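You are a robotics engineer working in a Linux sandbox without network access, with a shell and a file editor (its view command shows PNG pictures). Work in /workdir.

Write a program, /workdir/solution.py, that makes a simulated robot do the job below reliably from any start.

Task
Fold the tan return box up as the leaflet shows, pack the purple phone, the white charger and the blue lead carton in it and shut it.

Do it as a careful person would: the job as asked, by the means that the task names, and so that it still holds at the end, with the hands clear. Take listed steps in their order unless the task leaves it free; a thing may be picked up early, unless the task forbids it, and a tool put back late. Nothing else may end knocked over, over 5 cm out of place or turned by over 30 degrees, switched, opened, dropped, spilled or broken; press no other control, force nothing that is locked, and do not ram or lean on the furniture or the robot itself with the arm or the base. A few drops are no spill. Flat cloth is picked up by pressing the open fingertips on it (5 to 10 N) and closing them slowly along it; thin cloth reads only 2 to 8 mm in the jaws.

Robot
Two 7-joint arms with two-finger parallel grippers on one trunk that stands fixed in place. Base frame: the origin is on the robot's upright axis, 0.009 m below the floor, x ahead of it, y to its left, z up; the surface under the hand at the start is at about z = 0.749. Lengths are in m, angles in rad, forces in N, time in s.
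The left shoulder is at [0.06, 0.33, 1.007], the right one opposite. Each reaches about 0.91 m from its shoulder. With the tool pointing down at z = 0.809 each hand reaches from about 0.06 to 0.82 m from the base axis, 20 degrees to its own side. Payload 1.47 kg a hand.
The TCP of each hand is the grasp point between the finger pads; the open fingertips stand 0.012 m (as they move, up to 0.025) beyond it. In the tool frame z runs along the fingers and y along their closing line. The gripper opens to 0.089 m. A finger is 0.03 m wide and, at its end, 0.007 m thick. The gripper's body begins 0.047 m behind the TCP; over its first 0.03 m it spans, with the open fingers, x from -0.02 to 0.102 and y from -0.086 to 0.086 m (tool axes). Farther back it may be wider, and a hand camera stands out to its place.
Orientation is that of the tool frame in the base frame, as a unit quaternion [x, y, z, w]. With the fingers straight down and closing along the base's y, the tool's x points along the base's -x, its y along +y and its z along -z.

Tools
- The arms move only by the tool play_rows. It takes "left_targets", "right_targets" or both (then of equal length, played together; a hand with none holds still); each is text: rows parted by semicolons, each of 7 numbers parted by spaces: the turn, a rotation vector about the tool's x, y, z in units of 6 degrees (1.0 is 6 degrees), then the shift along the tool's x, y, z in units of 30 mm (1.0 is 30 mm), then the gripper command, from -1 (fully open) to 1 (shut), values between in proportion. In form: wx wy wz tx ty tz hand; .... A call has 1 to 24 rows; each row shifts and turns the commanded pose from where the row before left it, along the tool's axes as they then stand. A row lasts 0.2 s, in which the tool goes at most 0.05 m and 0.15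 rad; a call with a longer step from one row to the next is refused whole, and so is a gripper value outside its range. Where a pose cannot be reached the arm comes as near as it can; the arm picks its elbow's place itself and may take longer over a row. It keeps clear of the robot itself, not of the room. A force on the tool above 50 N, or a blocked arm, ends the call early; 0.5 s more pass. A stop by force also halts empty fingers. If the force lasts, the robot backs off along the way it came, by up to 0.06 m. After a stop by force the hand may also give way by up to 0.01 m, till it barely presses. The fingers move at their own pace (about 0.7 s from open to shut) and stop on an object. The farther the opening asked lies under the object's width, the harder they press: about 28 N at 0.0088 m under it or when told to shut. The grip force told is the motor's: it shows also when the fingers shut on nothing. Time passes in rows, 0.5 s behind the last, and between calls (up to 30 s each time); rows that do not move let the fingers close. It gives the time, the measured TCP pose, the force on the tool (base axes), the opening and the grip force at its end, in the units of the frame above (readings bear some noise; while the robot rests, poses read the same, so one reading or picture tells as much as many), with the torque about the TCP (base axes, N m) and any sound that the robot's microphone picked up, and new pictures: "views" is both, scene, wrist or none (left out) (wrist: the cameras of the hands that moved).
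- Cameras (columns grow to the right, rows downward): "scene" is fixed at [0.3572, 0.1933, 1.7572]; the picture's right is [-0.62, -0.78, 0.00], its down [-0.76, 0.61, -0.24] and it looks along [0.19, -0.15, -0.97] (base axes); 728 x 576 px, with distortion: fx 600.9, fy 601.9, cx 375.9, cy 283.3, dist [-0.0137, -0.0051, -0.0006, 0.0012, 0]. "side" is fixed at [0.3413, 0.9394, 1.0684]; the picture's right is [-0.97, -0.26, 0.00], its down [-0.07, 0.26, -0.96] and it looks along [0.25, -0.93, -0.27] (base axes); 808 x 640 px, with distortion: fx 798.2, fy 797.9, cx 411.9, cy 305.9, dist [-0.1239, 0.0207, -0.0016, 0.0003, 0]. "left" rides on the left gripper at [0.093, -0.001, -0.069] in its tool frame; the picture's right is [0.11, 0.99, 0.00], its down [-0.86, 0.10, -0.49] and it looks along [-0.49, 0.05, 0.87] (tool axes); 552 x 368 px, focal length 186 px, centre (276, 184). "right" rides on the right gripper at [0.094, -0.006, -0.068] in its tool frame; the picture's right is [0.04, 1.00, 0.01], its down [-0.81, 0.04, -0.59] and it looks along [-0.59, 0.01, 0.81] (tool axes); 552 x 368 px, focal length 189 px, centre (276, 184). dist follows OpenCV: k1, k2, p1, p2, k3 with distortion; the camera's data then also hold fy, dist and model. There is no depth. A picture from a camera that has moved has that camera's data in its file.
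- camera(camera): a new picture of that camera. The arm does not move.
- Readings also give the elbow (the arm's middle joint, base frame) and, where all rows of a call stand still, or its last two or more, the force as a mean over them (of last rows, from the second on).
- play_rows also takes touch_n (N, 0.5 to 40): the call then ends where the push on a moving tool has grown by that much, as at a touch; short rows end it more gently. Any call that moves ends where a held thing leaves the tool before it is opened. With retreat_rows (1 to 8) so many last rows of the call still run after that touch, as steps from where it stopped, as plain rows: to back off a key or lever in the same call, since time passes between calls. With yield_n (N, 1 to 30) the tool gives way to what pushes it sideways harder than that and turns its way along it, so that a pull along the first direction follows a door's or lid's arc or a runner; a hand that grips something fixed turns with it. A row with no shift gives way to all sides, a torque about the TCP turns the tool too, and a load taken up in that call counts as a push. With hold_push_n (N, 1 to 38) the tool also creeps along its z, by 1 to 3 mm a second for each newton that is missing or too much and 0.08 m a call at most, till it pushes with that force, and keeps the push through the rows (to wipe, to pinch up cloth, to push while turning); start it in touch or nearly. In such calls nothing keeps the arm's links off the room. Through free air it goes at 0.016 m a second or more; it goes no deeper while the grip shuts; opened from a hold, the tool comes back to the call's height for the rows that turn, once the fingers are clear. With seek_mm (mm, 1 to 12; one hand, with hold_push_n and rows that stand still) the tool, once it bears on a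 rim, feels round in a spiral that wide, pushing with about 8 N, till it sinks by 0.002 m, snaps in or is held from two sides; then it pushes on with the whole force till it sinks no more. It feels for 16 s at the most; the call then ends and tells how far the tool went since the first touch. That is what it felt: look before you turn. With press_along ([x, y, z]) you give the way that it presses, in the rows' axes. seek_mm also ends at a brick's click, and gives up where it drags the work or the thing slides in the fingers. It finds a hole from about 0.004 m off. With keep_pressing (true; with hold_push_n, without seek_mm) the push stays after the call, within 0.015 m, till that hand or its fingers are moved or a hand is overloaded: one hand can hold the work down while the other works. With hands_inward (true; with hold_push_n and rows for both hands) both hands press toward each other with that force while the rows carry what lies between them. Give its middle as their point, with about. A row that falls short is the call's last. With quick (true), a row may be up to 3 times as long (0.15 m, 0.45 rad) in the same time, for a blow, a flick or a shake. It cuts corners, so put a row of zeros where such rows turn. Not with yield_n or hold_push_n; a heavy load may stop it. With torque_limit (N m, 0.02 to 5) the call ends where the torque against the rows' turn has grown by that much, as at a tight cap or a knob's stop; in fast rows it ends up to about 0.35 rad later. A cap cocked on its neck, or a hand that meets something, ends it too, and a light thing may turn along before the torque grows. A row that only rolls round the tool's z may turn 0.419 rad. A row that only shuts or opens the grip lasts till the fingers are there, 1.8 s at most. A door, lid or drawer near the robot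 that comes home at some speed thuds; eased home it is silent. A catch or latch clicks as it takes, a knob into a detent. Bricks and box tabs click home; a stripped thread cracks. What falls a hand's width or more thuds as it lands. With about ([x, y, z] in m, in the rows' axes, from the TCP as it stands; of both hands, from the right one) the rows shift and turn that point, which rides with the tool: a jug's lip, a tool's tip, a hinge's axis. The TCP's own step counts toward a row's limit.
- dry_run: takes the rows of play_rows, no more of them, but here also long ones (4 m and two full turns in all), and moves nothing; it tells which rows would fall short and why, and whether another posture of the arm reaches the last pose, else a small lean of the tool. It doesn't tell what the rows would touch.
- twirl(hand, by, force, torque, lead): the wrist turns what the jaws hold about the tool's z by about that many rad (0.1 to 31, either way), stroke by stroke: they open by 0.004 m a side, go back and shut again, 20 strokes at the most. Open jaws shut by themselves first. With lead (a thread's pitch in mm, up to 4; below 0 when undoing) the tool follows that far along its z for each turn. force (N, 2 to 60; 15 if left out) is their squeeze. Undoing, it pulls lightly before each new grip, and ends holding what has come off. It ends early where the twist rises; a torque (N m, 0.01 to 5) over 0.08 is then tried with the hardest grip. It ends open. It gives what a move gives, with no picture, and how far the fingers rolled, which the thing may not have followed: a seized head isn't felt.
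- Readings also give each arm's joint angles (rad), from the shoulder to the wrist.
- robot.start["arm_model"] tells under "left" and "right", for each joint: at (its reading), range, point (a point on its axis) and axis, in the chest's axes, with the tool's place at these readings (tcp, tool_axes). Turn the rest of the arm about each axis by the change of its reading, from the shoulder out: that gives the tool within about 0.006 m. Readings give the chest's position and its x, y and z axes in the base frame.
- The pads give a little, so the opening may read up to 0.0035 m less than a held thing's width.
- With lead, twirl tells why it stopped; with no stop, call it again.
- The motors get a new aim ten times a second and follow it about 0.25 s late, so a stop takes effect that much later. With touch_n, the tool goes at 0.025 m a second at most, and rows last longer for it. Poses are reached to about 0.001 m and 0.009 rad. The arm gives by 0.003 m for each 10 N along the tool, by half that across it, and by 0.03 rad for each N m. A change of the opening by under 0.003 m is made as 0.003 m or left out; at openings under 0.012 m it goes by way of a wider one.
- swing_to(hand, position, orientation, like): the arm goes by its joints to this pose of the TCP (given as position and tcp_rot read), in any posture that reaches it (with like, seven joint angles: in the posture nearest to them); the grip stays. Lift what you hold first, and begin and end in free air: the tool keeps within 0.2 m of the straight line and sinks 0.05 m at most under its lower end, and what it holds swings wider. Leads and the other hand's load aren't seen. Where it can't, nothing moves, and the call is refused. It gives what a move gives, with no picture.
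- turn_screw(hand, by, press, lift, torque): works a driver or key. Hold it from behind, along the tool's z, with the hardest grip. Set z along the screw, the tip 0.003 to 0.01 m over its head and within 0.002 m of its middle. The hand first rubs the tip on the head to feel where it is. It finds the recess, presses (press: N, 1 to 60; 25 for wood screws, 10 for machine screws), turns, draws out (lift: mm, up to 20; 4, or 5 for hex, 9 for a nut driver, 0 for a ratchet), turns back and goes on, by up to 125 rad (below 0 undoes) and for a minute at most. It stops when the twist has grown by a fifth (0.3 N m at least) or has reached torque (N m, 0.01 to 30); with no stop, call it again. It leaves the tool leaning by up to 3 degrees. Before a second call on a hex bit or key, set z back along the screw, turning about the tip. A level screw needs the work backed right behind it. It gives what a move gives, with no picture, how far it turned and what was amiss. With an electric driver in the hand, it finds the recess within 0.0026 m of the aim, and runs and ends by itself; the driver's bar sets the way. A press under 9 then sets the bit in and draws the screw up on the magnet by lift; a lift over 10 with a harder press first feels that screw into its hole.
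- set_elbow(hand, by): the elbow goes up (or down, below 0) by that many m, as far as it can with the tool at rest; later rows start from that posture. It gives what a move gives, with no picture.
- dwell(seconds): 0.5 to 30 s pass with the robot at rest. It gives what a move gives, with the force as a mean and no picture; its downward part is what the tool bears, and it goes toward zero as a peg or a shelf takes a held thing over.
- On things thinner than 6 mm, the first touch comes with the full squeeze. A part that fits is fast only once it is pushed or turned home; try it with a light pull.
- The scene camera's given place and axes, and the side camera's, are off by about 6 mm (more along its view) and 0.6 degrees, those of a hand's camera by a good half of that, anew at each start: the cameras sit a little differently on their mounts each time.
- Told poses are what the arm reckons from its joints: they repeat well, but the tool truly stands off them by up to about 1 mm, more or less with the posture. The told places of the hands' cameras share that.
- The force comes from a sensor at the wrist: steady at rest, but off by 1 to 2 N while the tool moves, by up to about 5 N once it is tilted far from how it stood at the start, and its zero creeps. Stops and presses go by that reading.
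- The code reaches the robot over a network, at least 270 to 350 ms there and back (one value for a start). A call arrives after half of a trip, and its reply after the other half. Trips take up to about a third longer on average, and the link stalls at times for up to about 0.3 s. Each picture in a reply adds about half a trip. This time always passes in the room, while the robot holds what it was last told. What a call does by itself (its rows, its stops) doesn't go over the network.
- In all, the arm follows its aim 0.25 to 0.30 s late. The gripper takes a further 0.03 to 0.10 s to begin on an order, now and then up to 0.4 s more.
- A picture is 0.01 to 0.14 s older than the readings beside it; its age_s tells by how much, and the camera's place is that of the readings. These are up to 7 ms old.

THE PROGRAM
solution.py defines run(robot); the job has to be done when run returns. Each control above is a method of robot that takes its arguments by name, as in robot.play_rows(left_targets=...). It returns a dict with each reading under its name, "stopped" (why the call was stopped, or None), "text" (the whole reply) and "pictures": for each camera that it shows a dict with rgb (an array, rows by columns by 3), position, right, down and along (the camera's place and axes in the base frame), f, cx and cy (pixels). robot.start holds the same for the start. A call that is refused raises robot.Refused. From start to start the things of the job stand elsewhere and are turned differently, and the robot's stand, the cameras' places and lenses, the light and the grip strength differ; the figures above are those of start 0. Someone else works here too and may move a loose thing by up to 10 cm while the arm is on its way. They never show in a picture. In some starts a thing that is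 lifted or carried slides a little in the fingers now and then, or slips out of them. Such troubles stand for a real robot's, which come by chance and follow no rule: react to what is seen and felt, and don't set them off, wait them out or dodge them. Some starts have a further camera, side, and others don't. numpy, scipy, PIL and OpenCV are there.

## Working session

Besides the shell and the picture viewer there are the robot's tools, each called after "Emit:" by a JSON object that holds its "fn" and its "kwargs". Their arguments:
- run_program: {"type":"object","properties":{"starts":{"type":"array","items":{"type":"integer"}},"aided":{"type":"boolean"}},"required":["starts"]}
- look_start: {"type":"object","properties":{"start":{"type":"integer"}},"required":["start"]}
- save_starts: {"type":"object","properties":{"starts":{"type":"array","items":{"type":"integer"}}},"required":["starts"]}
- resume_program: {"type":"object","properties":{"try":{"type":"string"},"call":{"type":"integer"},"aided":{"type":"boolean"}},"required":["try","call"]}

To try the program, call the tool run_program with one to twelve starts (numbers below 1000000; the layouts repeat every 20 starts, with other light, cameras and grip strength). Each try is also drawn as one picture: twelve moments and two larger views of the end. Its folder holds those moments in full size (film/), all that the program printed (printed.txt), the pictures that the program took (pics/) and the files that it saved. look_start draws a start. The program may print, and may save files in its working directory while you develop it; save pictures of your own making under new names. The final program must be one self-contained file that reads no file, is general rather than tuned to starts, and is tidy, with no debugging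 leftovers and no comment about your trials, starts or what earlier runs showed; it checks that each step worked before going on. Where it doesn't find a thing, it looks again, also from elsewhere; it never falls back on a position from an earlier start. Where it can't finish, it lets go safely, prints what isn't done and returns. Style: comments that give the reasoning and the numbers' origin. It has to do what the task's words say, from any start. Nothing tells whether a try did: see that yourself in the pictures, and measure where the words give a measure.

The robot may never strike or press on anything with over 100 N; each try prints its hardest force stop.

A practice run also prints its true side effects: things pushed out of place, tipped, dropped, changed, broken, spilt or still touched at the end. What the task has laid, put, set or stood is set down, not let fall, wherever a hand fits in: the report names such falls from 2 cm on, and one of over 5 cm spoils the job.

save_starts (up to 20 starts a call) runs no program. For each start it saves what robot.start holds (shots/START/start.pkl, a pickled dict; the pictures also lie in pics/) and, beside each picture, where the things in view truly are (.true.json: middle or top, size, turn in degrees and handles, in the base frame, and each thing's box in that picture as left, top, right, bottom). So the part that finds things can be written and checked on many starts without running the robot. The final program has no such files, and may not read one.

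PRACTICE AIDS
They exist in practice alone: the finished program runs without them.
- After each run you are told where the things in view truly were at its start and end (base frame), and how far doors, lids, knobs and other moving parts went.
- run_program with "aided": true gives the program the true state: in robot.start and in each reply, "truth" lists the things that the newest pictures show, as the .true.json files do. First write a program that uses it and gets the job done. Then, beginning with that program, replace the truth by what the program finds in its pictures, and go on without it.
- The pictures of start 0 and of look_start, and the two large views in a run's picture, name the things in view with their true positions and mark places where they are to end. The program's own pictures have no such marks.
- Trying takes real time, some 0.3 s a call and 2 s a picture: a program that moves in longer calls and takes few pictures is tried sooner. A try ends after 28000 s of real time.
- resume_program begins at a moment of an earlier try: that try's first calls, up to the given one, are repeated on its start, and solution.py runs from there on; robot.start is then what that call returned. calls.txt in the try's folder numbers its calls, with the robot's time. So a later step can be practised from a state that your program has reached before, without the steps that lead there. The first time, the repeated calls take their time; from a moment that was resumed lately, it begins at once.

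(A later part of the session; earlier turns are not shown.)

Emit:
{"fn": "run_program", "kwargs": {"starts": [16,20,26,39,29], "aided": true}}

```text
start 16: the program ran to its end; ended at 912 s after 410 calls; force stops 0; side effects: none; picture: runs/080_start16/film.png
truly, at the start (base frame, m): tan return box middle [0.558, 0.252, 0.741], turned -7.0 degrees; purple phone middle [0.594, -0.215, 0.772], turned -79.0 degrees; tan return box inside top [0.558, 0.254, 0.743], turned -7.0 degrees; white charger middle [0.544, -0.172, 0.755], turned -51.0 degrees; blue lead carton middle [0.487, -0.115, 0.754], turned 34.0 degrees; red job board middle [0.548, -0.152, 0.752], turned -144.0 degrees; tan return box left side middle [0.445, 0.266, 0.741], turned to 0.0 degrees (shut 90.0, open 0.0); tan return box left front ear middle [0.434, 0.172, 0.741], turned to 0.0 degrees (shut 90.0, open 0.0); tan return box left back ear middle [0.457, 0.358, 0.741], turned to 0.0 degrees (shut 90.0, open 0.0); tan return box front wall middle [0.546, 0.159, 0.741], turned to -0.0 degrees (shut 90.0, open 0.0); tan return box inner wall middle [0.541, 0.115, 0.741], turned to 0.0 degrees (shut 90.0, open 0.0); tan return box wall top middle [0.543, 0.137, 0.741], turned to -0.0 degrees (shut 90.0, open 0.0); tan return box back wall middle [0.569, 0.344, 0.741], turned to -0.0 degrees (shut 90.0, open 0.0); tan return box left lid wing middle [0.478, 0.447, 0.741], turned to 0.0 degrees (shut 90.0, open 0.0); tan return box right front ear middle [0.658, 0.144, 0.741], turned to 0.0 degrees (shut 90.0, open 0.0); tan return box right side middle [0.67, 0.238, 0.741], turned to 0.0 degrees (shut 90.0, open 0.0)
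truly, at the end (base frame, m): tan return box middle [0.483, 0.136, 0.741], turned 8.0 degrees; purple phone middle [0.487, 0.098, 0.747], turned 98.0 degrees; tan return box inside top [0.482, 0.138, 0.743], turned 8.0 degrees; white charger middle [0.524, 0.175, 0.753], turned 8.0 degrees; blue lead carton middle [0.444, 0.169, 0.752], turned 8.0 degrees; tan return box wall top middle [0.492, 0.065, 0.779], turned to 87.2 degrees (shut 90.0, open 0.0); tan return box front wall middle [0.493, 0.062, 0.76], turned to 89.2 degrees (shut 90.0, open 0.0); tan return box lid flap middle [0.491, 0.074, 0.766], turned to 86.1 degrees (shut 90.0, open 0.0); tan return box inner wall middle [0.492, 0.069, 0.761], turned to 91.8 degrees (shut 90.0, open 0.0); tan return box right front ear middle [0.563, 0.075, 0.76], turned to 89.5 degrees (shut 90.0, open 0.0); tan return box left front ear middle [0.422, 0.056, 0.76], turned to 89.5 degrees (shut 90.0, open 0.0); tan return box lid middle [0.482, 0.143, 0.78], turned to 92.8 degrees (shut 90.0, open 0.0); red job board middle [0.547, -0.151, 0.752], turned -144.0 degrees; tan return box right lid wing middle [0.569, 0.152, 0.766], turned to 95.8 degrees (shut 90.0, open 0.0); tan return box left lid wing middle [0.395, 0.128, 0.766], turned to 95.5 degrees (shut 90.0, open 0.0); tan return box right side middle [0.576, 0.149, 0.76], turned to 88.8 degrees (shut 90.0, open 0.0)
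truly, parts that move: tan return box left side turns from 90 (shut) to 0 (open) degrees: 0 at the start, 0 to 158.5 on the way, 89 at the end; tan return box left front ear turns from 90 (shut) to 0 (open) degrees: 0 at the start, -72 to 148.6 on the way, 89.5 at the end; tan return box left back ear turns from 90 (shut) to 0 (open) degrees: 0 at the start, -71.9 to 150.4 on the way, 89.2 at the end; tan return box front wall turns from 90 (shut) to 0 (open) degrees: -0 at the start, -0 to 91.1 on the way, 89.2 at the end; tan return box inner wall turns from 90 (shut) to 0 (open) degrees: 0 at the start, 0 to 107.4 on the way, 91.8 at the end; tan return box wall top turns from 90 (shut) to 0 (open) degrees: -0 at the start, -0 to 98.3 on the way, 87.2 at the end; tan return box back wall turns from 90 (shut) to 0 (open) degrees: -0 at the start, -0.1 to 90.7 on the way, 86.6 at the end; tan return box left lid wing turns from 90 (shut) to 0 (open) degrees: 0 at the start, -0.2 to 164.5 on the way, 95.5 at the end
The box is folded, packed and shut.
time 911.3 calls 410

start 20: the program ran to its end; ended at 901 s after 422 calls; force stops 0; side effects: none; picture: runs/080_start20/film.png
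truly, at the start (base frame, m): tan return box middle [0.558, 0.165, 0.751], turned 2.0 degrees; purple phone middle [0.631, -0.121, 0.784], turned 4.0 degrees; tan return box inside top [0.558, 0.166, 0.752], turned 2.0 degrees; white charger middle [0.559, -0.155, 0.766], turned 148.0 degrees; blue lead carton middle [0.484, -0.155, 0.765], turned 112.0 degrees; tan return box left side middle [0.445, 0.161, 0.751], turned to 0.0 degrees (shut 90.0, open 0.0); tan return box left back ear middle [0.443, 0.254, 0.751], turned to 0.0 degrees (shut 90.0, open 0.0); red job board middle [0.564, -0.139, 0.762], turned -74.0 degrees; tan return box left front ear middle [0.448, 0.067, 0.751], turned to 0.0 degrees (shut 90.0, open 0.0); tan return box left lid wing middle [0.449, 0.345, 0.751], turned to 0.0 degrees (shut 90.0, open 0.0); tan return box back wall middle [0.555, 0.258, 0.751], turned to -0.0 degrees (shut 90.0, open 0.0); tan return box front wall middle [0.561, 0.071, 0.751], turned to -0.0 degrees (shut 90.0, open 0.0); tan return box lid middle [0.553, 0.346, 0.751], turned to 0.0 degrees (shut 90.0, open 0.0); tan return box wall top middle [0.561, 0.049, 0.751], turned to 0.0 degrees (shut 90.0, open 0.0); tan return box inner wall middle [0.562, 0.027, 0.751], turned to 0.0 degrees (shut 90.0, open 0.0); tan return box right side middle [0.671, 0.168, 0.751], turned to 0.0 degrees (shut 90.0, open 0.0)
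truly, at the end (base frame, m): tan return box middle [0.481, 0.098, 0.751], turned 7.0 degrees; purple phone middle [0.485, 0.062, 0.756], turned 98.0 degrees; tan return box inside top [0.481, 0.1, 0.752], turned 7.0 degrees; white charger middle [0.522, 0.137, 0.763], turned -173.0 degrees; blue lead carton middle [0.441, 0.133, 0.762], turned -172.0 degrees; tan return box wall top middle [0.49, 0.028, 0.789], turned to 87.9 degrees (shut 90.0, open 0.0); tan return box front wall middle [0.49, 0.025, 0.77], turned to 89.2 degrees (shut 90.0, open 0.0); tan return box lid flap middle [0.489, 0.036, 0.776], turned to 86.2 degrees (shut 90.0, open 0.0); tan return box inner wall middle [0.489, 0.032, 0.77], turned to 91.1 degrees (shut 90.0, open 0.0); tan return box right front ear middle [0.56, 0.037, 0.77], turned to 89.4 degrees (shut 90.0, open 0.0); tan return box left front ear middle [0.42, 0.019, 0.77], turned to 89.4 degrees (shut 90.0, open 0.0); red job board middle [0.564, -0.139, 0.762], turned -74.0 degrees; tan return box lid middle [0.48, 0.106, 0.79], turned to 92.7 degrees (shut 90.0, open 0.0); tan return box right lid wing middle [0.568, 0.114, 0.775], turned to 92.8 degrees (shut 90.0, open 0.0); tan return box left lid wing middle [0.392, 0.092, 0.775], turned to 93.3 degrees (shut 90.0, open 0.0); tan return box right side middle [0.575, 0.11, 0.77], turned to 88.8 degrees (shut 90.0, open 0.0)
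truly, parts that move: tan return box left side turns from 90 (shut) to 0 (open) degrees: 0 at the start, 0 to 159 on the way, 88.8 at the end; tan return box left back ear turns from 90 (shut) to 0 (open) degrees: 0 at the start, -73.4 to 141 on the way, 89.2 at the end; tan return box left front ear turns from 90 (shut) to 0 (open) degrees: 0 at the start, -73.4 to 150.9 on the way, 89.4 at the end; tan return box left lid wing turns from 90 (shut) to 0 (open) degrees: 0 at the start, -0.1 to 160.5 on the way, 93.3 at the end; tan return box back wall turns from 90 (shut) to 0 (open) degrees: -0 at the start, -0.1 to 90.7 on the way, 86.6 at the end; tan return box front wall turns from 90 (shut) to 0 (open) degrees: -0 at the start, -0 to 90.9 on the way, 89.2 at the end; tan return box lid turns from 90 (shut) to 0 (open) degrees: 0 at the start, -0.8 to 92.8 on the way, 92.7 at the end; tan return box wall top turns from 90 (shut) to 0 (open) degrees: 0 at the start, 0 to 98.3 on the way, 87.9 at the end
  at call 203
Trying to raise the back wall: the flap didn't come up.
The box is folded, packed and shut.
time 900.0 calls 422

start 26: the program ran to its end; ended at 880 s after 407 calls; force stops 0; side effects: none; picture: runs/080_start26/film.png
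truly, at the start (base frame, m): tan return box middle [0.503, 0.136, 0.735], turned 34.0 degrees; purple phone middle [0.696, -0.185, 0.77], turned -165.0 degrees; tan return box inside top [0.502, 0.137, 0.736], turned 34.0 degrees; white charger middle [0.616, -0.252, 0.751], turned -63.0 degrees; blue lead carton middle [0.548, -0.313, 0.748], turned 2.0 degrees; tan return box left side middle [0.409, 0.072, 0.735], turned to 0.0 degrees (shut 90.0, open 0.0); tan return box back wall middle [0.45, 0.213, 0.735], turned to -0.0 degrees (shut 90.0, open 0.0); tan return box left back ear middle [0.357, 0.149, 0.735], turned to 0.0 degrees (shut 90.0, open 0.0); tan return box front wall middle [0.555, 0.059, 0.735], turned to -0.0 degrees (shut 90.0, open 0.0); tan return box left front ear middle [0.463, -0.005, 0.735], turned to 0.0 degrees (shut 90.0, open 0.0); tan return box wall top middle [0.568, 0.041, 0.735], turned to -0.0 degrees (shut 90.0, open 0.0); tan return box lid middle [0.401, 0.286, 0.735], turned to -0.0 degrees (shut 90.0, open 0.0); tan return box left lid wing middle [0.314, 0.229, 0.735], turned to 0.0 degrees (shut 90.0, open 0.0); tan return box right side middle [0.596, 0.2, 0.735], turned to 0.0 degrees (shut 90.0, open 0.0); tan return box inner wall middle [0.58, 0.022, 0.735], turned to 0.0 degrees (shut 90.0, open 0.0); tan return box right back ear middle [0.544, 0.276, 0.735], turned to 0.0 degrees (shut 90.0, open 0.0)
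truly, at the end (base frame, m): tan return box middle [0.467, 0.02, 0.735], turned -4.0 degrees; purple phone middle [0.46, -0.013, 0.741], turned 85.0 degrees; tan return box inside top [0.467, 0.022, 0.736], turned -4.0 degrees; white charger middle [0.514, 0.051, 0.748], turned -4.0 degrees; blue lead carton middle [0.434, 0.06, 0.745], turned -4.0 degrees; tan return box wall top middle [0.462, -0.051, 0.773], turned to 87.8 degrees (shut 90.0, open 0.0); tan return box front wall middle [0.462, -0.054, 0.754], turned to 89.2 degrees (shut 90.0, open 0.0); tan return box lid flap middle [0.463, -0.043, 0.76], turned to 86.4 degrees (shut 90.0, open 0.0); tan return box inner wall middle [0.462, -0.047, 0.755], turned to 91.2 degrees (shut 90.0, open 0.0); tan return box left front ear middle [0.391, -0.046, 0.754], turned to 89.5 degrees (shut 90.0, open 0.0); tan return box right front ear middle [0.533, -0.056, 0.754], turned to 89.5 degrees (shut 90.0, open 0.0); tan return box lid middle [0.467, 0.027, 0.774], turned to 92.5 degrees (shut 90.0, open 0.0); tan return box left lid wing middle [0.38, 0.031, 0.76], turned to 99.3 degrees (shut 90.0, open 0.0); tan return box right lid wing middle [0.555, 0.018, 0.76], turned to 98.1 degrees (shut 90.0, open 0.0); tan return box left side middle [0.373, 0.027, 0.754], turned to 89.0 degrees (shut 90.0, open 0.0); tan return box right side middle [0.561, 0.013, 0.754], turned to 89.0 degrees (shut 90.0, open 0.0)
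truly, parts that move: tan return box left side turns from 90 (shut) to 0 (open) degrees: 0 at the start, 0 to 159.2 on the way, 89 at the end; tan return box back wall turns from 90 (shut) to 0 (open) degrees: -0 at the start, -0.1 to 90.7 on the way, 86.5 at the end; tan return box left back ear turns from 90 (shut) to 0 (open) degrees: 0 at the start, -74.2 to 149.5 on the way, 89.2 at the end; tan return box front wall turns from 90 (shut) to 0 (open) degrees: -0 at the start, -0 to 90.8 on the way, 89.2 at the end; tan return box left front ear turns from 90 (shut) to 0 (open) degrees: 0 at the start, -74.2 to 149.6 on the way, 89.5 at the end; tan return box wall top turns from 90 (shut) to 0 (open) degrees: -0 at the start, -0.1 to 98.3 on the way, 87.8 at the end; tan return box lid turns from 90 (shut) to 0 (open) degrees: -0 at the start, -1 to 92.6 on the way, 92.5 at the end; tan return box left lid wing turns from 90 (shut) to 0 (open) degrees: 0 at the start, -0.1 to 171.5 on the way, 99.3 at the end
The box is folded, packed and shut.
time 879.5 calls 407

start 39: the program ran to its end; ended at 905 s after 413 calls; force stops 0; side effects: none; picture: runs/080_start39/film.png
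truly, at the start (base frame, m): tan return box middle [0.678, 0.039, 0.746], turned 40.0 degrees; purple phone middle [0.598, -0.26, 0.779], turned -166.0 degrees; tan return box inside top [0.677, 0.04, 0.748], turned 40.0 degrees; white charger middle [0.659, -0.258, 0.762], turned 0.0 degrees; blue lead carton middle [0.737, -0.24, 0.76], turned -175.0 degrees; tan return box left lid wing middle [0.48, 0.112, 0.746], turned to 0.0 degrees (shut 90.0, open 0.0); tan return box left back ear middle [0.532, 0.036, 0.746], turned to 0.0 degrees (shut 90.0, open 0.0); tan return box lid middle [0.561, 0.177, 0.746], turned to -0.0 degrees (shut 90.0, open 0.0); tan return box lid flap middle [0.507, 0.241, 0.746], turned to 0.0 degrees (shut 90.0, open 0.0); tan return box left side middle [0.592, -0.034, 0.746], turned to 0.0 degrees (shut 90.0, open 0.0); tan return box back wall middle [0.618, 0.11, 0.746], turned to -0.0 degrees (shut 90.0, open 0.0); red job board middle [0.68, -0.244, 0.757], turned 107.0 degrees; tan return box left front ear middle [0.653, -0.106, 0.746], turned to 0.0 degrees (shut 90.0, open 0.0); tan return box right lid wing middle [0.639, 0.246, 0.746], turned to 0.0 degrees (shut 90.0, open 0.0)
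truly, at the end (base frame, m): tan return box middle [0.609, 0.084, 0.746], turned 1.0 degrees; purple phone middle [0.608, 0.048, 0.752], turned 91.0 degrees; tan return box inside top [0.609, 0.086, 0.748], turned 1.0 degrees; white charger middle [0.654, 0.121, 0.759], turned 1.0 degrees; blue lead carton middle [0.572, 0.124, 0.757], turned -178.0 degrees; tan return box wall top middle [0.61, 0.013, 0.784], turned to 87.5 degrees (shut 90.0, open 0.0); tan return box front wall middle [0.61, 0.01, 0.765], turned to 89.2 degrees (shut 90.0, open 0.0); tan return box lid flap middle [0.61, 0.021, 0.771], turned to 86.2 degrees (shut 90.0, open 0.0); tan return box inner wall middle [0.61, 0.017, 0.766], turned to 91.4 degrees (shut 90.0, open 0.0); tan return box left front ear middle [0.54, 0.011, 0.765], turned to 89.4 degrees (shut 90.0, open 0.0); tan return box right front ear middle [0.681, 0.015, 0.765], turned to 89.4 degrees (shut 90.0, open 0.0); tan return box lid middle [0.609, 0.091, 0.785], turned to 92.7 degrees (shut 90.0, open 0.0); tan return box left lid wing middle [0.52, 0.086, 0.771], turned to 95.2 degrees (shut 90.0, open 0.0); tan return box right lid wing middle [0.696, 0.091, 0.771], turned to 96.9 degrees (shut 90.0, open 0.0); tan return box left side middle [0.514, 0.082, 0.765], turned to 88.8 degrees (shut 90.0, open 0.0); tan return box right side middle [0.703, 0.086, 0.765], turned to 88.8 degrees (shut 90.0, open 0.0)
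truly, parts that move: tan return box left lid wing turns from 90 (shut) to 0 (open) degrees: 0 at the start, 0 to 164.4 on the way, 95.2 at the end; tan return box left back ear turns from 90 (shut) to 0 (open) degrees: 0 at the start, -72.3 to 149 on the way, 89.2 at the end; tan return box lid turns from 90 (shut) to 0 (open) degrees: -0 at the start, -2.5 to 92.8 on the way, 92.7 at the end; tan return box lid flap turns from 90 (shut) to 0 (open) degrees: 0 at the start, -23.1 to 100.9 on the way, 86.2 at the end; tan return box left side turns from 90 (shut) to 0 (open) degrees: 0 at the start, 0 to 158.7 on the way, 88.8 at the end; tan return box back wall turns from 90 (shut) to 0 (open) degrees: -0 at the start, -0 to 90.7 on the way, 86.6 at the end; tan return box left front ear turns from 90 (shut) to 0 (open) degrees: 0 at the start, -72.3 to 150.4 on the way, 89.4 at the end; tan return box right lid wing turns from 90 (shut) to 0 (open) degrees: 0 at the start, 0 to 166 on the way, 96.9 at the end
The box is folded, packed and shut.
time 903.5 calls 413

start 29: the program ran to its end; ended at 851 s after 404 calls; force stops 0; side effects: none; picture: runs/080_start29/film.png
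truly, at the start (base frame, m): tan return box middle [0.559, 0.057, 0.748], turned 23.0 degrees; purple phone middle [0.644, -0.215, 0.781], turned 116.0 degrees; tan return box inside top [0.558, 0.058, 0.749], turned 23.0 degrees; white charger middle [0.669, -0.271, 0.763], turned -164.0 degrees; blue lead carton middle [0.718, -0.334, 0.761], turned 31.0 degrees; tan return box left back ear middle [0.419, 0.098, 0.748], turned to 0.0 degrees (shut 90.0, open 0.0); tan return box left side middle [0.455, 0.012, 0.748], turned to 0.0 degrees (shut 90.0, open 0.0); tan return box left front ear middle [0.492, -0.074, 0.748], turned to 0.0 degrees (shut 90.0, open 0.0); tan return box left lid wing middle [0.391, 0.185, 0.748], turned to 0.0 degrees (shut 90.0, open 0.0); tan return box back wall middle [0.522, 0.143, 0.748], turned to -0.0 degrees (shut 90.0, open 0.0); tan return box lid middle [0.488, 0.224, 0.748], turned to -0.0 degrees (shut 90.0, open 0.0); tan return box inner wall middle [0.613, -0.07, 0.748], turned to 0.0 degrees (shut 90.0, open 0.0); tan return box front wall middle [0.595, -0.029, 0.748], turned to -0.0 degrees (shut 90.0, open 0.0); tan return box wall top middle [0.604, -0.05, 0.748], turned to -0.0 degrees (shut 90.0, open 0.0); red job board middle [0.683, -0.289, 0.759], turned 28.0 degrees; tan return box lid flap middle [0.455, 0.3, 0.748], turned to 0.0 degrees (shut 90.0, open 0.0)
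truly, at the end (base frame, m): tan return box middle [0.498, 0.021, 0.748], turned -2.0 degrees; purple phone middle [0.494, -0.015, 0.753], turned 88.0 degrees; tan return box inside top [0.498, 0.023, 0.749], turned -2.0 degrees; blue lead carton middle [0.465, 0.063, 0.758], turned -2.0 degrees; tan return box wall top middle [0.495, -0.05, 0.786], turned to 87.7 degrees (shut 90.0, open 0.0); tan return box front wall middle [0.495, -0.053, 0.767], turned to 89.2 degrees (shut 90.0, open 0.0); tan return box lid flap middle [0.496, -0.042, 0.773], turned to 86.3 degrees (shut 90.0, open 0.0); tan return box inner wall middle [0.496, -0.046, 0.767], turned to 91.2 degrees (shut 90.0, open 0.0); tan return box left front ear middle [0.425, -0.047, 0.767], turned to 89.4 degrees (shut 90.0, open 0.0); tan return box right front ear middle [0.566, -0.053, 0.767], turned to 89.4 degrees (shut 90.0, open 0.0); tan return box lid middle [0.499, 0.028, 0.787], turned to 92.6 degrees (shut 90.0, open 0.0); tan return box left lid wing middle [0.411, 0.029, 0.773], turned to 97.6 degrees (shut 90.0, open 0.0); tan return box right lid wing middle [0.587, 0.022, 0.773], turned to 95.7 degrees (shut 90.0, open 0.0); tan return box left side middle [0.404, 0.025, 0.767], turned to 88.8 degrees (shut 90.0, open 0.0); tan return box right side middle [0.593, 0.017, 0.767], turned to 88.8 degrees (shut 90.0, open 0.0); tan return box back wall middle [0.501, 0.096, 0.767], turned to 86.6 degrees (shut 90.0, open 0.0)
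truly, parts that move: tan return box left back ear turns from 90 (shut) to 0 (open) degrees: 0 at the start, -74.8 to 140.6 on the way, 89.2 at the end; tan return box left side turns from 90 (shut) to 0 (open) degrees: 0 at the start, 0 to 159.4 on the way, 88.8 at the end; tan return box left front ear turns from 90 (shut) to 0 (open) degrees: 0 at the start, -74.8 to 147.2 on the way, 89.4 at the end; tan return box left lid wing turns from 90 (shut) to 0 (open) degrees: 0 at the start, -0.4 to 168.7 on the way, 97.6 at the end; tan return box back wall turns from 90 (shut) to 0 (open) degrees: -0 at the start, -0.1 to 90.7 on the way, 86.6 at the end; tan return box lid turns from 90 (shut) to 0 (open) degrees: -0 at the start, -0 to 92.7 on the way, 92.6 at the end; tan return box inner wall turns from 90 (shut) to 0 (open) degrees: 0 at the start, 0 to 107.6 on the way, 91.2 at the end; tan return box front wall turns from 90 (shut) to 0 (open) degrees: -0 at the start, -0 to 90.7 on the way, 89.2 at the end
The box is folded, packed and shut.
time 849.9 calls 404
```

```bash
cd /workdir && ./s 80 | grep -v '^ *$' | cut -c1-200
```

```text
080_start16 911s err3.5 pinch 19 24 20 24 23 27 32 | RS88 LS88 RBE84,LBE86 RFE86,LFE85 RS84,LS88 clickclick FW90,WT87,IW92 BW43,LID-0,F9 RW148 LW145 F54 BW86,LID93,F86,RW96,LW96
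080_start20 900s err1.7 pinch 19 23 19 23 27 0 32 36 | RS87 LS88 RBE85,LBE80 RFE84,LFE85 RS87,LS88 clickclick FW90,WT88,IW91 
   !!203 the flap didn't come up
   BW42,LID1,F9 RW146 LW145 F53 BW86,LID93,F86,RW93,LW94
080_start26 880s err1.9 pinch 20 24 22 26 23 26 30 | RS88 LS88 RBE86,LBE85 RFE84,LFE85 RS88,LS88 clickclick FW89,WT87,IW92 BW43,LID-0,F9 RW147 LW150 F54 BW86,LID92,F86,RW99,LW100
080_start29 850s err2.0 pinch 19 24 23 27 31 26 30 | RS87 LS88 RBE86,LBE79 RFE86,LFE85 RS87,LS88 clickclick FW89,WT87,IW92 BW40,LID4,F8 RW147 LW150 F53 BW86,LID93,F87,RW96,LW98
080_start39 904s err2.8 pinch 18 24 22 26 30 26 30 | RS88 LS88 RBE84,LBE84 RFE83,LFE86 RS82,LS88 clickclick FW89,WT87,IW92 BW43,LID-1,F9 RW144 LW147 F53 BW86,LID92,F87,RW98,LW96
```

```bash
cd /workdir && cat mk && wc -l src/* && cat src/1_base.py src/2_vision.py
```

```text
#!/usr/bin/env python3
"mk [driver|final] [run stage]"
import sys,glob,pickle
a=sys.argv; src=''.join(open(f).read() for f in sorted(glob.glob('/workdir/src/[1-8]_*.py')))
if a[1]!='final':
    st,base,frm=None,0,None
    if len(a)>2:
        d=glob.glob('/workdir/runs/%03d_start%s/'%(int(a[2].split('.')[0]),(a[2].split('.')+['*'])[1]))[0]; f=open(d+'states.pkl','rb'); frm=a[3]
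        while st is None:
            name,n,s=pickle.load(f)
            if frm in name: st,base=s,n
        print('resume',d.split('/')[-2],'call',base)
    src+=f'\nSTATE={st!r}\nBASE={base}\nFROM={(a[4] if len(a)>4 else frm)!r}\n'+open('/workdir/src/9_dev.py').read()+open(f'/workdir/src/{a[1]}.py').read()
open('/workdir/solution.py','w').write(src); compile(src,'solution.py','exec')
   188 src/1_base.py
   263 src/2_vision.py
   122 src/3_things.py
   237 src/4_arms.py
   645 src/5_fold.py
   346 src/6_pack.py
    86 src/9_dev.py
     9 src/e1.py
    19 src/e2.py
    14 src/e3.py
    17 src/e4.py
    10 src/e5.py
    44 src/e6.py
     5 src/e7.py
  2005 total
"""Fold the return box, pack the phone, the charger and the lead carton, shut it.

One hand holds the card down while the other folds.  Folded card springs back
to about 0.57 of the largest angle that it was bent to, so whatever has to stand
by itself (sides, ears, wings) is first bent far past the right angle.

Lengths are in mm, angles in degrees and forces in N.  Most places are given in
the box's frame: its origin lies on the table under the middle of the box's
bottom, u runs to the box's right side, v toward its lid and z up.
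"""
import itertools
import re
from collections import namedtuple
from contextlib import suppress
from functools import partial

import cv2
import numpy as np
from scipy.optimize import least_squares
from scipy.spatial.transform import Rotation

# ---------------------------------------------------------------- geometry

X, Y, Z = np.eye(3)
LEFT, RIGHT = HANDS = ('left', 'right')


class Trouble(Exception):
    """A step didn't come out as it should."""


def vec(*numbers):
    return np.array(numbers, float)


def cos(angle):
    return np.cos(np.radians(angle))


def sin(angle):
    return np.sin(np.radians(angle))


def norm(v):
    return np.linalg.norm(v, axis=-1)


def wrap(angle, period=360):
    return (angle + period / 2) % period - period / 2


def heading(azimuth):
    return vec(cos(azimuth), sin(azimuth), 0)


def azimuth(v):
    return np.degrees(np.arctan2(v[1], v[0]))


def turn(rotation_vector):
    return Rotation.from_rotvec(np.radians(rotation_vector)).as_matrix()


def turn_vector(matrix):
    return np.degrees(Rotation.from_matrix(matrix).as_rotvec())


def tool(camera, lean=0, toward=0):
    """Tool axes: fingers down, the camera's side at azimuth `camera`, and then
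    the wrist leant by `lean` toward azimuth `toward`."""
    return turn(lean * heading(toward + 90)) @ turn(camera * Z) @ np.diag([1., -1, -1])


def rectangle(length, width):
    return vec((-1, -1, 0), (1, -1, 0), (1, 1, 0), (-1, 1, 0)) * (length / 2, width / 2, 0)


def perimeter(corners, count):
    return np.concatenate([np.linspace(a, b, count) for a, b in zip(corners, np.roll(corners, 1, 0))])


class Frame:
    """A level frame in the robot's base frame."""

    def __init__(self, x=0., y=0., z=0., yaw=0.):
        self.origin, self.yaw, self.axes = vec(x, y, z), yaw, turn(yaw * Z)

    def to_base(self, points):
        return np.asarray(points, float) @ self.axes.T + self.origin

    def from_base(self, points):
        return (np.asarray(points, float) - self.origin) @ self.axes

    def moved(self, u=0., v=0., z=0., yaw=0.):
        return Frame(*self.to_base((u, v, z)), self.yaw + yaw)


class Prism:
    """A convex outline drawn out along z, then turned by `axes` and shifted."""

    def __init__(self, outline, height, axes, shift):
        low = np.c_[np.asarray(outline, float), np.zeros(len(outline))]
        out = np.cross(np.roll(low, -1, 0) - low, Z)
        out *= np.sign(((low - low.mean(0)) * out).sum(1))[:, None] / norm(out)[:, None]
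        self.low, self.high = low @ axes.T + shift, (low + height * Z) @ axes.T + shift
        self.normals = np.vstack([out, -Z, Z]) @ axes.T
        self.offsets = (self.normals * np.vstack([self.low, self.low[0], self.high[0]])).sum(1)

    def depth(self, eye, rays):
        """How far each ray goes from its eye till it meets the prism (inf: never)."""
        rate = rays @ self.normals.T
        cut = (self.offsets - eye @ self.normals.T) / np.where(rate == 0, 1e-12, rate)
        near = np.where(rate < 0, cut, 0).max(-1)
        return np.where(near < np.where(rate >= 0, cut, np.inf).min(-1), near, np.inf)

    def contour(self, eye, spacing):
        """Points on the rim as seen from the eye, each with the rim's direction
        there and a direction that leads off the prism across the line of sight."""
        n = len(self.low)
        faces_eye = self.normals @ eye > self.offsets
        middle = (self.low.mean(0) + self.high.mean(0)) / 2
        found = [np.zeros((0, 3, 3))]
        for i in range(n):
            j = (i + 1) % n
            for a, b, other in ((self.low[i], self.low[j], n), (self.high[i], self.high[j], n + 1),
                                (self.low[j], self.high[j], j)):
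                count = int(norm(b - a) / spacing)
                if count and faces_eye[i] != faces_eye[other]:
                    out = np.cross(b - a, a - eye)
                    out *= np.sign(out @ (a - middle)) / norm(out)
                    points = a + np.outer((np.arange(count) + .5) / count, b - a)
                    found.append(np.stack(np.broadcast_arrays(points, (b - a) / norm(b - a), out), 1))
        return np.concatenate(found)


# ---------------------------------------------------------------- the blank

CARD = 2.8          # thickness of the corrugated card; creases turn about its middle
BOARD_HEIGHT = 6    # of the red board that the three things lie on


def band(half_a, v_a, half_b, v_b):
    return [(-half_a, v_a), (half_a, v_a), (half_b, v_b), (-half_b, v_b)]


# The die-cut pattern as measured on the flat blank.  For each panel: the panel
# that it hangs on, a point of the crease, the azimuth in which it leaves the
# crease, and its outline.
PANELS = {
    'bottom': (None, (0, 0), 0, band(94, -74.1, 94, 74.1)),
    'front wall': ('bottom', (0, -74.1), -90, band(95, -74.1, 95, -112.2)),
    'wall top': ('front wall', (0, -112.2), -90, band(90.5, -112.2, 90.5, -118.9)),
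    'inner wall': ('wall top', (0, -118.9), -90, band(90.5, -118.9, 88, -155.2)),
    'back wall': ('bottom', (0, 74.1), 90, band(91.5, 74.1, 91.5, 112.1)),
    'lid': ('back wall', (0, 112.1), 90, band(89.5, 112.1, 89.5, 249.9)),
    'flap': ('lid', (0, 249.9), 90, band(84, 249.9, 73, 279.6)),
}
SIDES = {'right': 1, 'left': -1}
for _side, _sign in SIDES.items():
    for _name, _parent, _crease, _out, _outline in (
            ('side', 'bottom', (94, 0), 0, [(94, -70.8), (132, -70.8), (132, 70.8), (94, 70.8)]),
            ('back ear', _side + ' side', (94, 70.8), 90,
             [(97, 70.8), (130, 70.8), (130, 97), (120, 115.8), (97, 115.8)]),
            ('front ear', _side + ' side', (94, -70.8), -90,
             [(97, -70.8), (130, -70.8), (130, -101), (120, -119.6), (97, -119.6)]),
            ('tab', 'inner wall', (0, -155.2), -90, [(34, -155.2), (69, -155.2), (67, -158), (36, -158)]),
            ('wing', 'lid', (89.5, 0), 0,
             [(89.5, 118), (94, 119), (107, 130), (119, 151.6), (119, 232), (89.5, 242)])):
        PANELS[f'{_side} {_name}'] = (_parent, (_sign * _crease[0], _crease[1]), 90 + _sign * (_out - 90),
                                      [(_sign * u, v) for u, v in _outline])


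def place_panels(frame, angles):
    """Each panel's turn and shift from the flat pattern into the base frame, with
    the creases bent by `angles` (left out: flat)."""
    placed = {}
    for name, (parent, crease, out, _) in PANELS.items():
        axes, shift = placed[name] = placed.get(parent, (frame.axes, frame.origin))
        if name in angles:
            pivot, bent = vec(*crease, CARD / 2), axes @ turn(angles[name] * heading(out - 90))
            placed[name] = bent, shift + axes @ pivot - bent @ pivot
    return placed


def box_prisms(frame, angles):
    return {name: Prism(PANELS[name][3], CARD, *placing) for name, placing in place_panels(frame, angles).items()}


# ---------------------------------------------------------------- seeing the box

def ramp(x, zero, one):
    return np.clip((x - zero) / (one - zero), 0, 1)


def colour_cast(rgb):
    """The camera's tint: table, walls and robot are grey and fill most of a picture."""
    pixels = cv2.blur(rgb, (5, 5))[::3, ::3].reshape(-1, 3).astype(float)
    pixels = pixels[(pixels.min(1) > 45) & (pixels.max(1) < 248)]
    tints = np.log(pixels[:, [0, 2]] / pixels[:, [1]])
    tints = tints[tints[:, 0] - tints[:, 1] < np.percentile(tints[:, 0] - tints[:, 1], 20) + .2]
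    mode = tints[np.argmin(norm(tints - np.median(tints, 0)))]
    for radius in (.15, .1, .06, .06):
        mode = tints[norm(tints - mode) < radius].mean(0)
    return np.exp([mode[0], 0, mode[1]]).astype(np.float32)


class View:
    """A picture with its camera's geometry and the tint taken out."""

    def __init__(self, picture, cast, mount=np.zeros(6), blockers=()):
        self.rgb, self.blockers = picture['rgb'].astype(np.float32) / cast, list(blockers)
        self.focus = vec(picture['f'], picture.get('fy', picture['f']))
        self.centre = vec(picture['cx'], picture['cy'])
        self.dist = vec(*picture.get('dist', np.zeros(5)))
        self.told_eye = 1000 * vec(*picture['position'])
        self.told_axes = np.array([picture[k] for k in ('right', 'down', 'along')], float).T
        self.remount(mount)
        red, green, blue = cv2.split(cv2.GaussianBlur(self.rgb, (0, 0), .7) + 4)
        self.grey = (red + green + blue) / 3
        self.warm, self.yellow = np.log(red / green), np.log(green / blue)
        # Against grey, the card's (warm, yellow) is about (0.15, 0.24), the board's
        # (0.7, 0.08); the floor is brown too, but far darker.
        along, across = .53 * self.warm + .85 * self.yellow, .85 * self.warm - .53 * self.yellow
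        self.white = np.percentile(self.grey, 80)
        self.lit = ramp(self.grey / self.white, .22, .32)
        self.tan = ramp(along, .06, .24) * ramp(abs(across) - .15 * along, .14, .06) * self.lit
        self.red = ramp(self.warm, .3, .5) * ramp(abs(self.yellow - .08), .4, .25) * ramp(across, .15, .3)

    def remount(self, mount):
        """Correct the told camera by a shift and a turn in its own axes."""
        self.eye = self.told_eye + self.told_axes @ mount[:3]
        self.axes = self.told_axes @ turn(mount[3:])

    def distort(self, x, y):
        k1, k2, p1, p2, k3 = self.dist
        r = np.minimum(x * x + y * y, 2)
        gain = 1 + r * (k1 + r * (k2 + r * k3))
        return np.stack([x * gain + 2 * p1 * x * y + p2 * (r + 2 * x * x),
                         y * gain + 2 * p2 * x * y + p1 * (r + 2 * y * y)], -1)

    def project(self, points):
        local = (points - self.eye) @ self.axes
        depth = np.maximum(local[..., 2], 1)
        return self.centre + self.focus * self.distort(local[..., 0] / depth, local[..., 1] / depth)

    def rays(self, pixels):
        wanted = (pixels - self.centre) / self.focus
        flat = wanted.copy()
        for _ in range(4):
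            flat += wanted - self.distort(flat[..., 0], flat[..., 1])
        rays = np.concatenate([flat, np.ones_like(flat[..., :1])], -1) @ self.axes.T
        return rays / norm(rays)[..., None]

    def shows(self, pixels, margin=0):
        return ((pixels >= margin) & (pixels <= vec(*self.grey.shape[::-1]) - 1 - margin)).all(-1)

    def rim(self, contour):
        """A contour's pixels and its outward normals in the picture."""
        pixels = self.project(contour[:, 0])
        normals = (self.project(contour[:, 0] + contour[:, 1]) - pixels)[:, ::-1] * (1, -1)
        side = np.sign(((self.project(contour[:, 0] + contour[:, 2]) - pixels) * normals).sum(1))
        return pixels, normals * (side / np.maximum(norm(normals), 1e-9))[:, None]


def sample(image, pixels):
    """The image at a 2-D array of pixel places; 0 outside."""
    pixels = np.clip(pixels, -9, 9999).astype(np.float32)
    return cv2.remap(image.astype(np.float32), pixels[..., 0], pixels[..., 1], cv2.INTER_LINEAR)


def across(image, pixels, normals, steps):
    """Profiles of the image along the normals."""
    return sample(image, pixels[:, None] + steps[..., None] * normals[:, None])


def plane(us, vs, z=0.):
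    return np.stack(np.broadcast_arrays(us[:, None], vs[None, :], z), -1).astype(float)


def sharpen(view, pixels, normals):
    """Move edge points to the middle of the colour step that lies within 2 pixels."""
    steps = np.arange(-2.25, 2.3, .5)
    for _ in range(2):
        weight = (np.diff(across(view.rgb, pixels, normals, steps), axis=1) ** 2).sum(2) + 1e-6
        pixels = pixels + normals * (weight @ (steps[1:] - .25) / weight.sum(1))[:, None]
    return pixels


def covered(view, prisms, rays):
    return np.any([np.isfinite(prism.depth(view.eye, rays)) for prism in prisms], 0)


class Match:
    """Points of the box's outline, paired with the card's edge as sought `reach` mm round them."""

    def __init__(self, view, frame, angles, reach):
        prisms = box_prisms(frame, angles)
        contours = [prism.contour(view.eye, 4) for prism in prisms.values()]
        contour, panel = np.concatenate(contours), np.repeat(range(len(PANELS)), [len(c) for c in contours])
        pixels, normals = view.rim(contour)
        probes = view.rays(pixels[:, None] + vec(1, 4)[:, None] * normals[:, None])
        # Where the black fingers or the other hand cover the card, no edge is expected.
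        expected = (view.shows(pixels, 6) & ~covered(view, [*prisms.values(), *view.blockers], probes).any(1)
                    & (across(view.lit, pixels, normals, vec(-3)[None])[:, 0] > .5))
        span = np.clip(reach * view.focus[0] / abs((contour[:, :1] - view.eye) @ view.axes[:, 2]), 2.5, 30)
        steps = np.arange(-33., 34)
        drop = cv2.filter2D(across(view.tan, pixels, normals, steps), -1, vec(1, 1, 1, 0, -1, -1, -1)[None] / 3)
        drop *= (abs(steps) <= span) * (1 - .25 * abs(steps) / span)
        edge = sharpen(view, pixels + steps[drop.argmax(1), None] * normals, normals)
        found = expected & (drop.max(1) > .4) & view.shows(edge, 5)
        self.view, self.expected, self.panel = view, expected.sum(), panel[found]
        self.edge, self.normals = edge[found], normals[found]
        axes, shifts = self.placings(place_panels(frame, angles))
        self.flat = np.einsum('nij,ni->nj', axes, contour[found, 0] - shifts)

    def placings(self, placed):
        return [np.array(part)[self.panel] for part in zip(*placed.values())]

    def misfit(self, placed):
        """In pixels, with the panels placed so."""
        axes, shifts = self.placings(placed)
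        points = np.einsum('nij,nj->ni', axes, self.flat) + shifts
        return ((self.view.project(points) - self.edge) * self.normals).sum(1)


def fit_box(views, frame, angles, loose=(), reach=12, free_z=False):
    """Fit the box's place and its bent creases to its outline; None where the outline
    doesn't bear them out.  Creases not in `loose` are known to about a degree."""
    stiffness = np.r_[[.02] * 4, [.12 if name in loose else .7 for name in angles]]
    state = np.zeros(len(stiffness))

    def box(state):
        return frame.moved(*state[:4] * (1, 1, free_z, 1)), dict(zip(angles, state[4:] + list(angles.values())))

    def errors(state, matches):
        placed = place_panels(*box(state))
        return np.concatenate([match.misfit(placed) for match in matches] + [stiffness * state])

    for span in (reach, reach / 2, 3, 3):
        matches = [Match(view, *box(state), span) for view in views]
        state = least_squares(errors, state, loss='cauchy', f_scale=max(.7, span / 4), max_nfev=12, args=(matches,)).x
    rest = errors(state, matches)
    good = abs(rest) < (3 if free_z else 1.5)
    # Edges that all run one way would agree with a box that has slid along them.
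    slopes = np.array([errors(state + step, matches) - rest for step in np.eye(len(state))[[0, 1, 3]]])[:, good]
    doubt = np.sqrt(np.diag(np.linalg.inv(slopes @ slopes.T + 1e-6 * np.eye(3))))
    if good.sum() < max(30, .45 * sum(match.expected for match in matches)) or doubt.max() > .8:
        return None
    return box(state)


def likeliest(views, frame, choices):
    """Of several sets of angles, the one whose shape covers most card and least else.
    Where the views can't tell them apart, the first wins."""
    scores = 6 * np.eye(len(choices))[0]
    for view in views:
        pixels = plane(*[np.arange(0, count, 3) for count in view.grey.shape[::-1]])[..., :2]
        rays, covers = view.rays(pixels), {}
        evidence = sample(view.tan - view.lit / 2, pixels) * ~covered(view, view.blockers, rays)
        for k, angles in enumerate(choices):
            prisms = {prism.low.tobytes(): prism for prism in box_prisms(frame, angles).values()}
            covers.update({key: covered(view, [prisms[key]], rays) for key in prisms.keys() - covers.keys()})
            scores[k] += evidence[np.any([covers[key] for key in prisms], 0)].sum()
    return choices[scores.argmax()]


def search_box(views, frame, angles, reach):
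    """Seek the box within `reach` of the frame, turned any way, by its tan shape."""
    cell, half = 5, 340
    steps = np.arange(-half, half + 1, cell)
    wide = np.arange(-half - reach, half + reach + 1, cell)
    prisms, pairs = box_prisms(frame, angles).values(), []
    for view in views:
        shape = covered(view, prisms, frame.to_base(plane(steps, steps)) - view.eye).astype(np.float32)
        pixels = view.project(frame.to_base(plane(wide, wide)))
        pairs.append((sample(view.tan - .3 * view.lit, pixels), 2 * shape - cv2.dilate(shape, np.ones((13, 13)))))
    best = -np.inf, frame
    for yaw in range(-180, 180, 3):
        spin = cv2.getRotationMatrix2D((half / cell, half / cell), yaw, 1)
        score = sum(cv2.matchTemplate(seen, cv2.warpAffine(shape, spin, shape.shape), cv2.TM_CCORR)
                    for seen, shape in pairs)
        if score.max() > best[0]:
            u, v = cell * vec(*np.unravel_index(score.argmax(), score.shape)) - reach
            best = score.max(), frame.moved(u, v, 0, yaw)
    return best[1]


def calibrate(views, frame):
    """Find how both hand cameras truly sit, from views of the flat blank.

    The told mounts are off by about 4 mm and 0.35 degrees, more than the folds
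    allow.  The blank's size and the table's felt height fix a camera's height
    and tilt, views from far apart its turn, and views with the hand turned
    round its shift.
    """
    spread = np.tile(vec(4, 4, 4, .35, .35, .35), 2)
    state = np.zeros(15)

    def apply(state):
        for hand, mount in zip(HANDS, state[3:].reshape(2, 6)):
            for view in views[hand]:
                view.remount(mount)
        return frame.moved(*state[:2], 0, state[2])

    def errors(state, matches):
        placed = place_panels(apply(state), {})
        return np.concatenate([match.misfit(placed) for match in matches] + [state[3:] / spread])

    for span in (14, 7, 3, 3):
        matches = [Match(view, apply(state), {}, span) for view in views[LEFT] + views[RIGHT]]
        state = least_squares(errors, state, loss='soft_l1', f_scale=span / 8, args=(matches,)).x
    if (abs(errors(state, matches)) < 1.2).sum() < .5 * sum(match.expected for match in matches):
        raise Trouble("the hand cameras' views of the blank don't agree")
    return dict(zip(HANDS, state[3:].reshape(2, 6))), apply(state)


def find_table_edge(views, box):
    """A frame on the table's near edge, x into the table: the line before the
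    box along which the dark floor meets the light top."""
    xs, ys = np.arange(-400., 0, 3), np.arange(-250., 300, 10)
    best = 0, None
    for yaw in np.arange(-30, 30.1, .5):
        frame = Frame(*box.origin, yaw)
        rises = []
        for view in views:
            pixels = view.project(frame.to_base(plane(xs, ys)))
            light, shown = np.log(sample(view.grey, pixels) + 1), view.shows(pixels, 1)
            rises.append(np.clip(light[4:] - light[:-4], 0, 1) * (shown[4:] & shown[:-4]))
        score = (np.max(rises, 0) + .2 * np.mean(rises, 0)).mean(1)
        if score.max() > best[0]:
            best = score.max(), frame.moved(xs[score.argmax() + 2])
    return best[1] if best[0] > .35 else None


def find_board(views, box):
    """The corners of the red board: the largest red patch near the box's front."""
    steps = np.arange(-500., 500, 4)
    points = box.to_base((0, -250, 0)) + plane(steps, steps, BOARD_HEIGHT)
    red = np.max([sample(view.red, view.project(points)) for view in views], 0) > .5
    red = cv2.morphologyEx(red.astype(np.uint8), cv2.MORPH_OPEN, np.ones((3, 3)))
    count, labels, stats, _ = cv2.connectedComponentsWithStats(cv2.dilate(red, np.ones((7, 7))))
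    if count < 2:
        return None
    patch = points[(labels == 1 + stats[1:, 4].argmax()) & (red > 0)]
    outline = cv2.minAreaRect(patch[:, :2].astype(np.float32))
    # The board measures about 170 by 240; much less is only a part of it.
    if min(outline[1]) < 130 or max(outline[1]) < 195:
        return None
    return np.c_[cv2.boxPoints(outline), np.full(4, patch[0, 2])]
```

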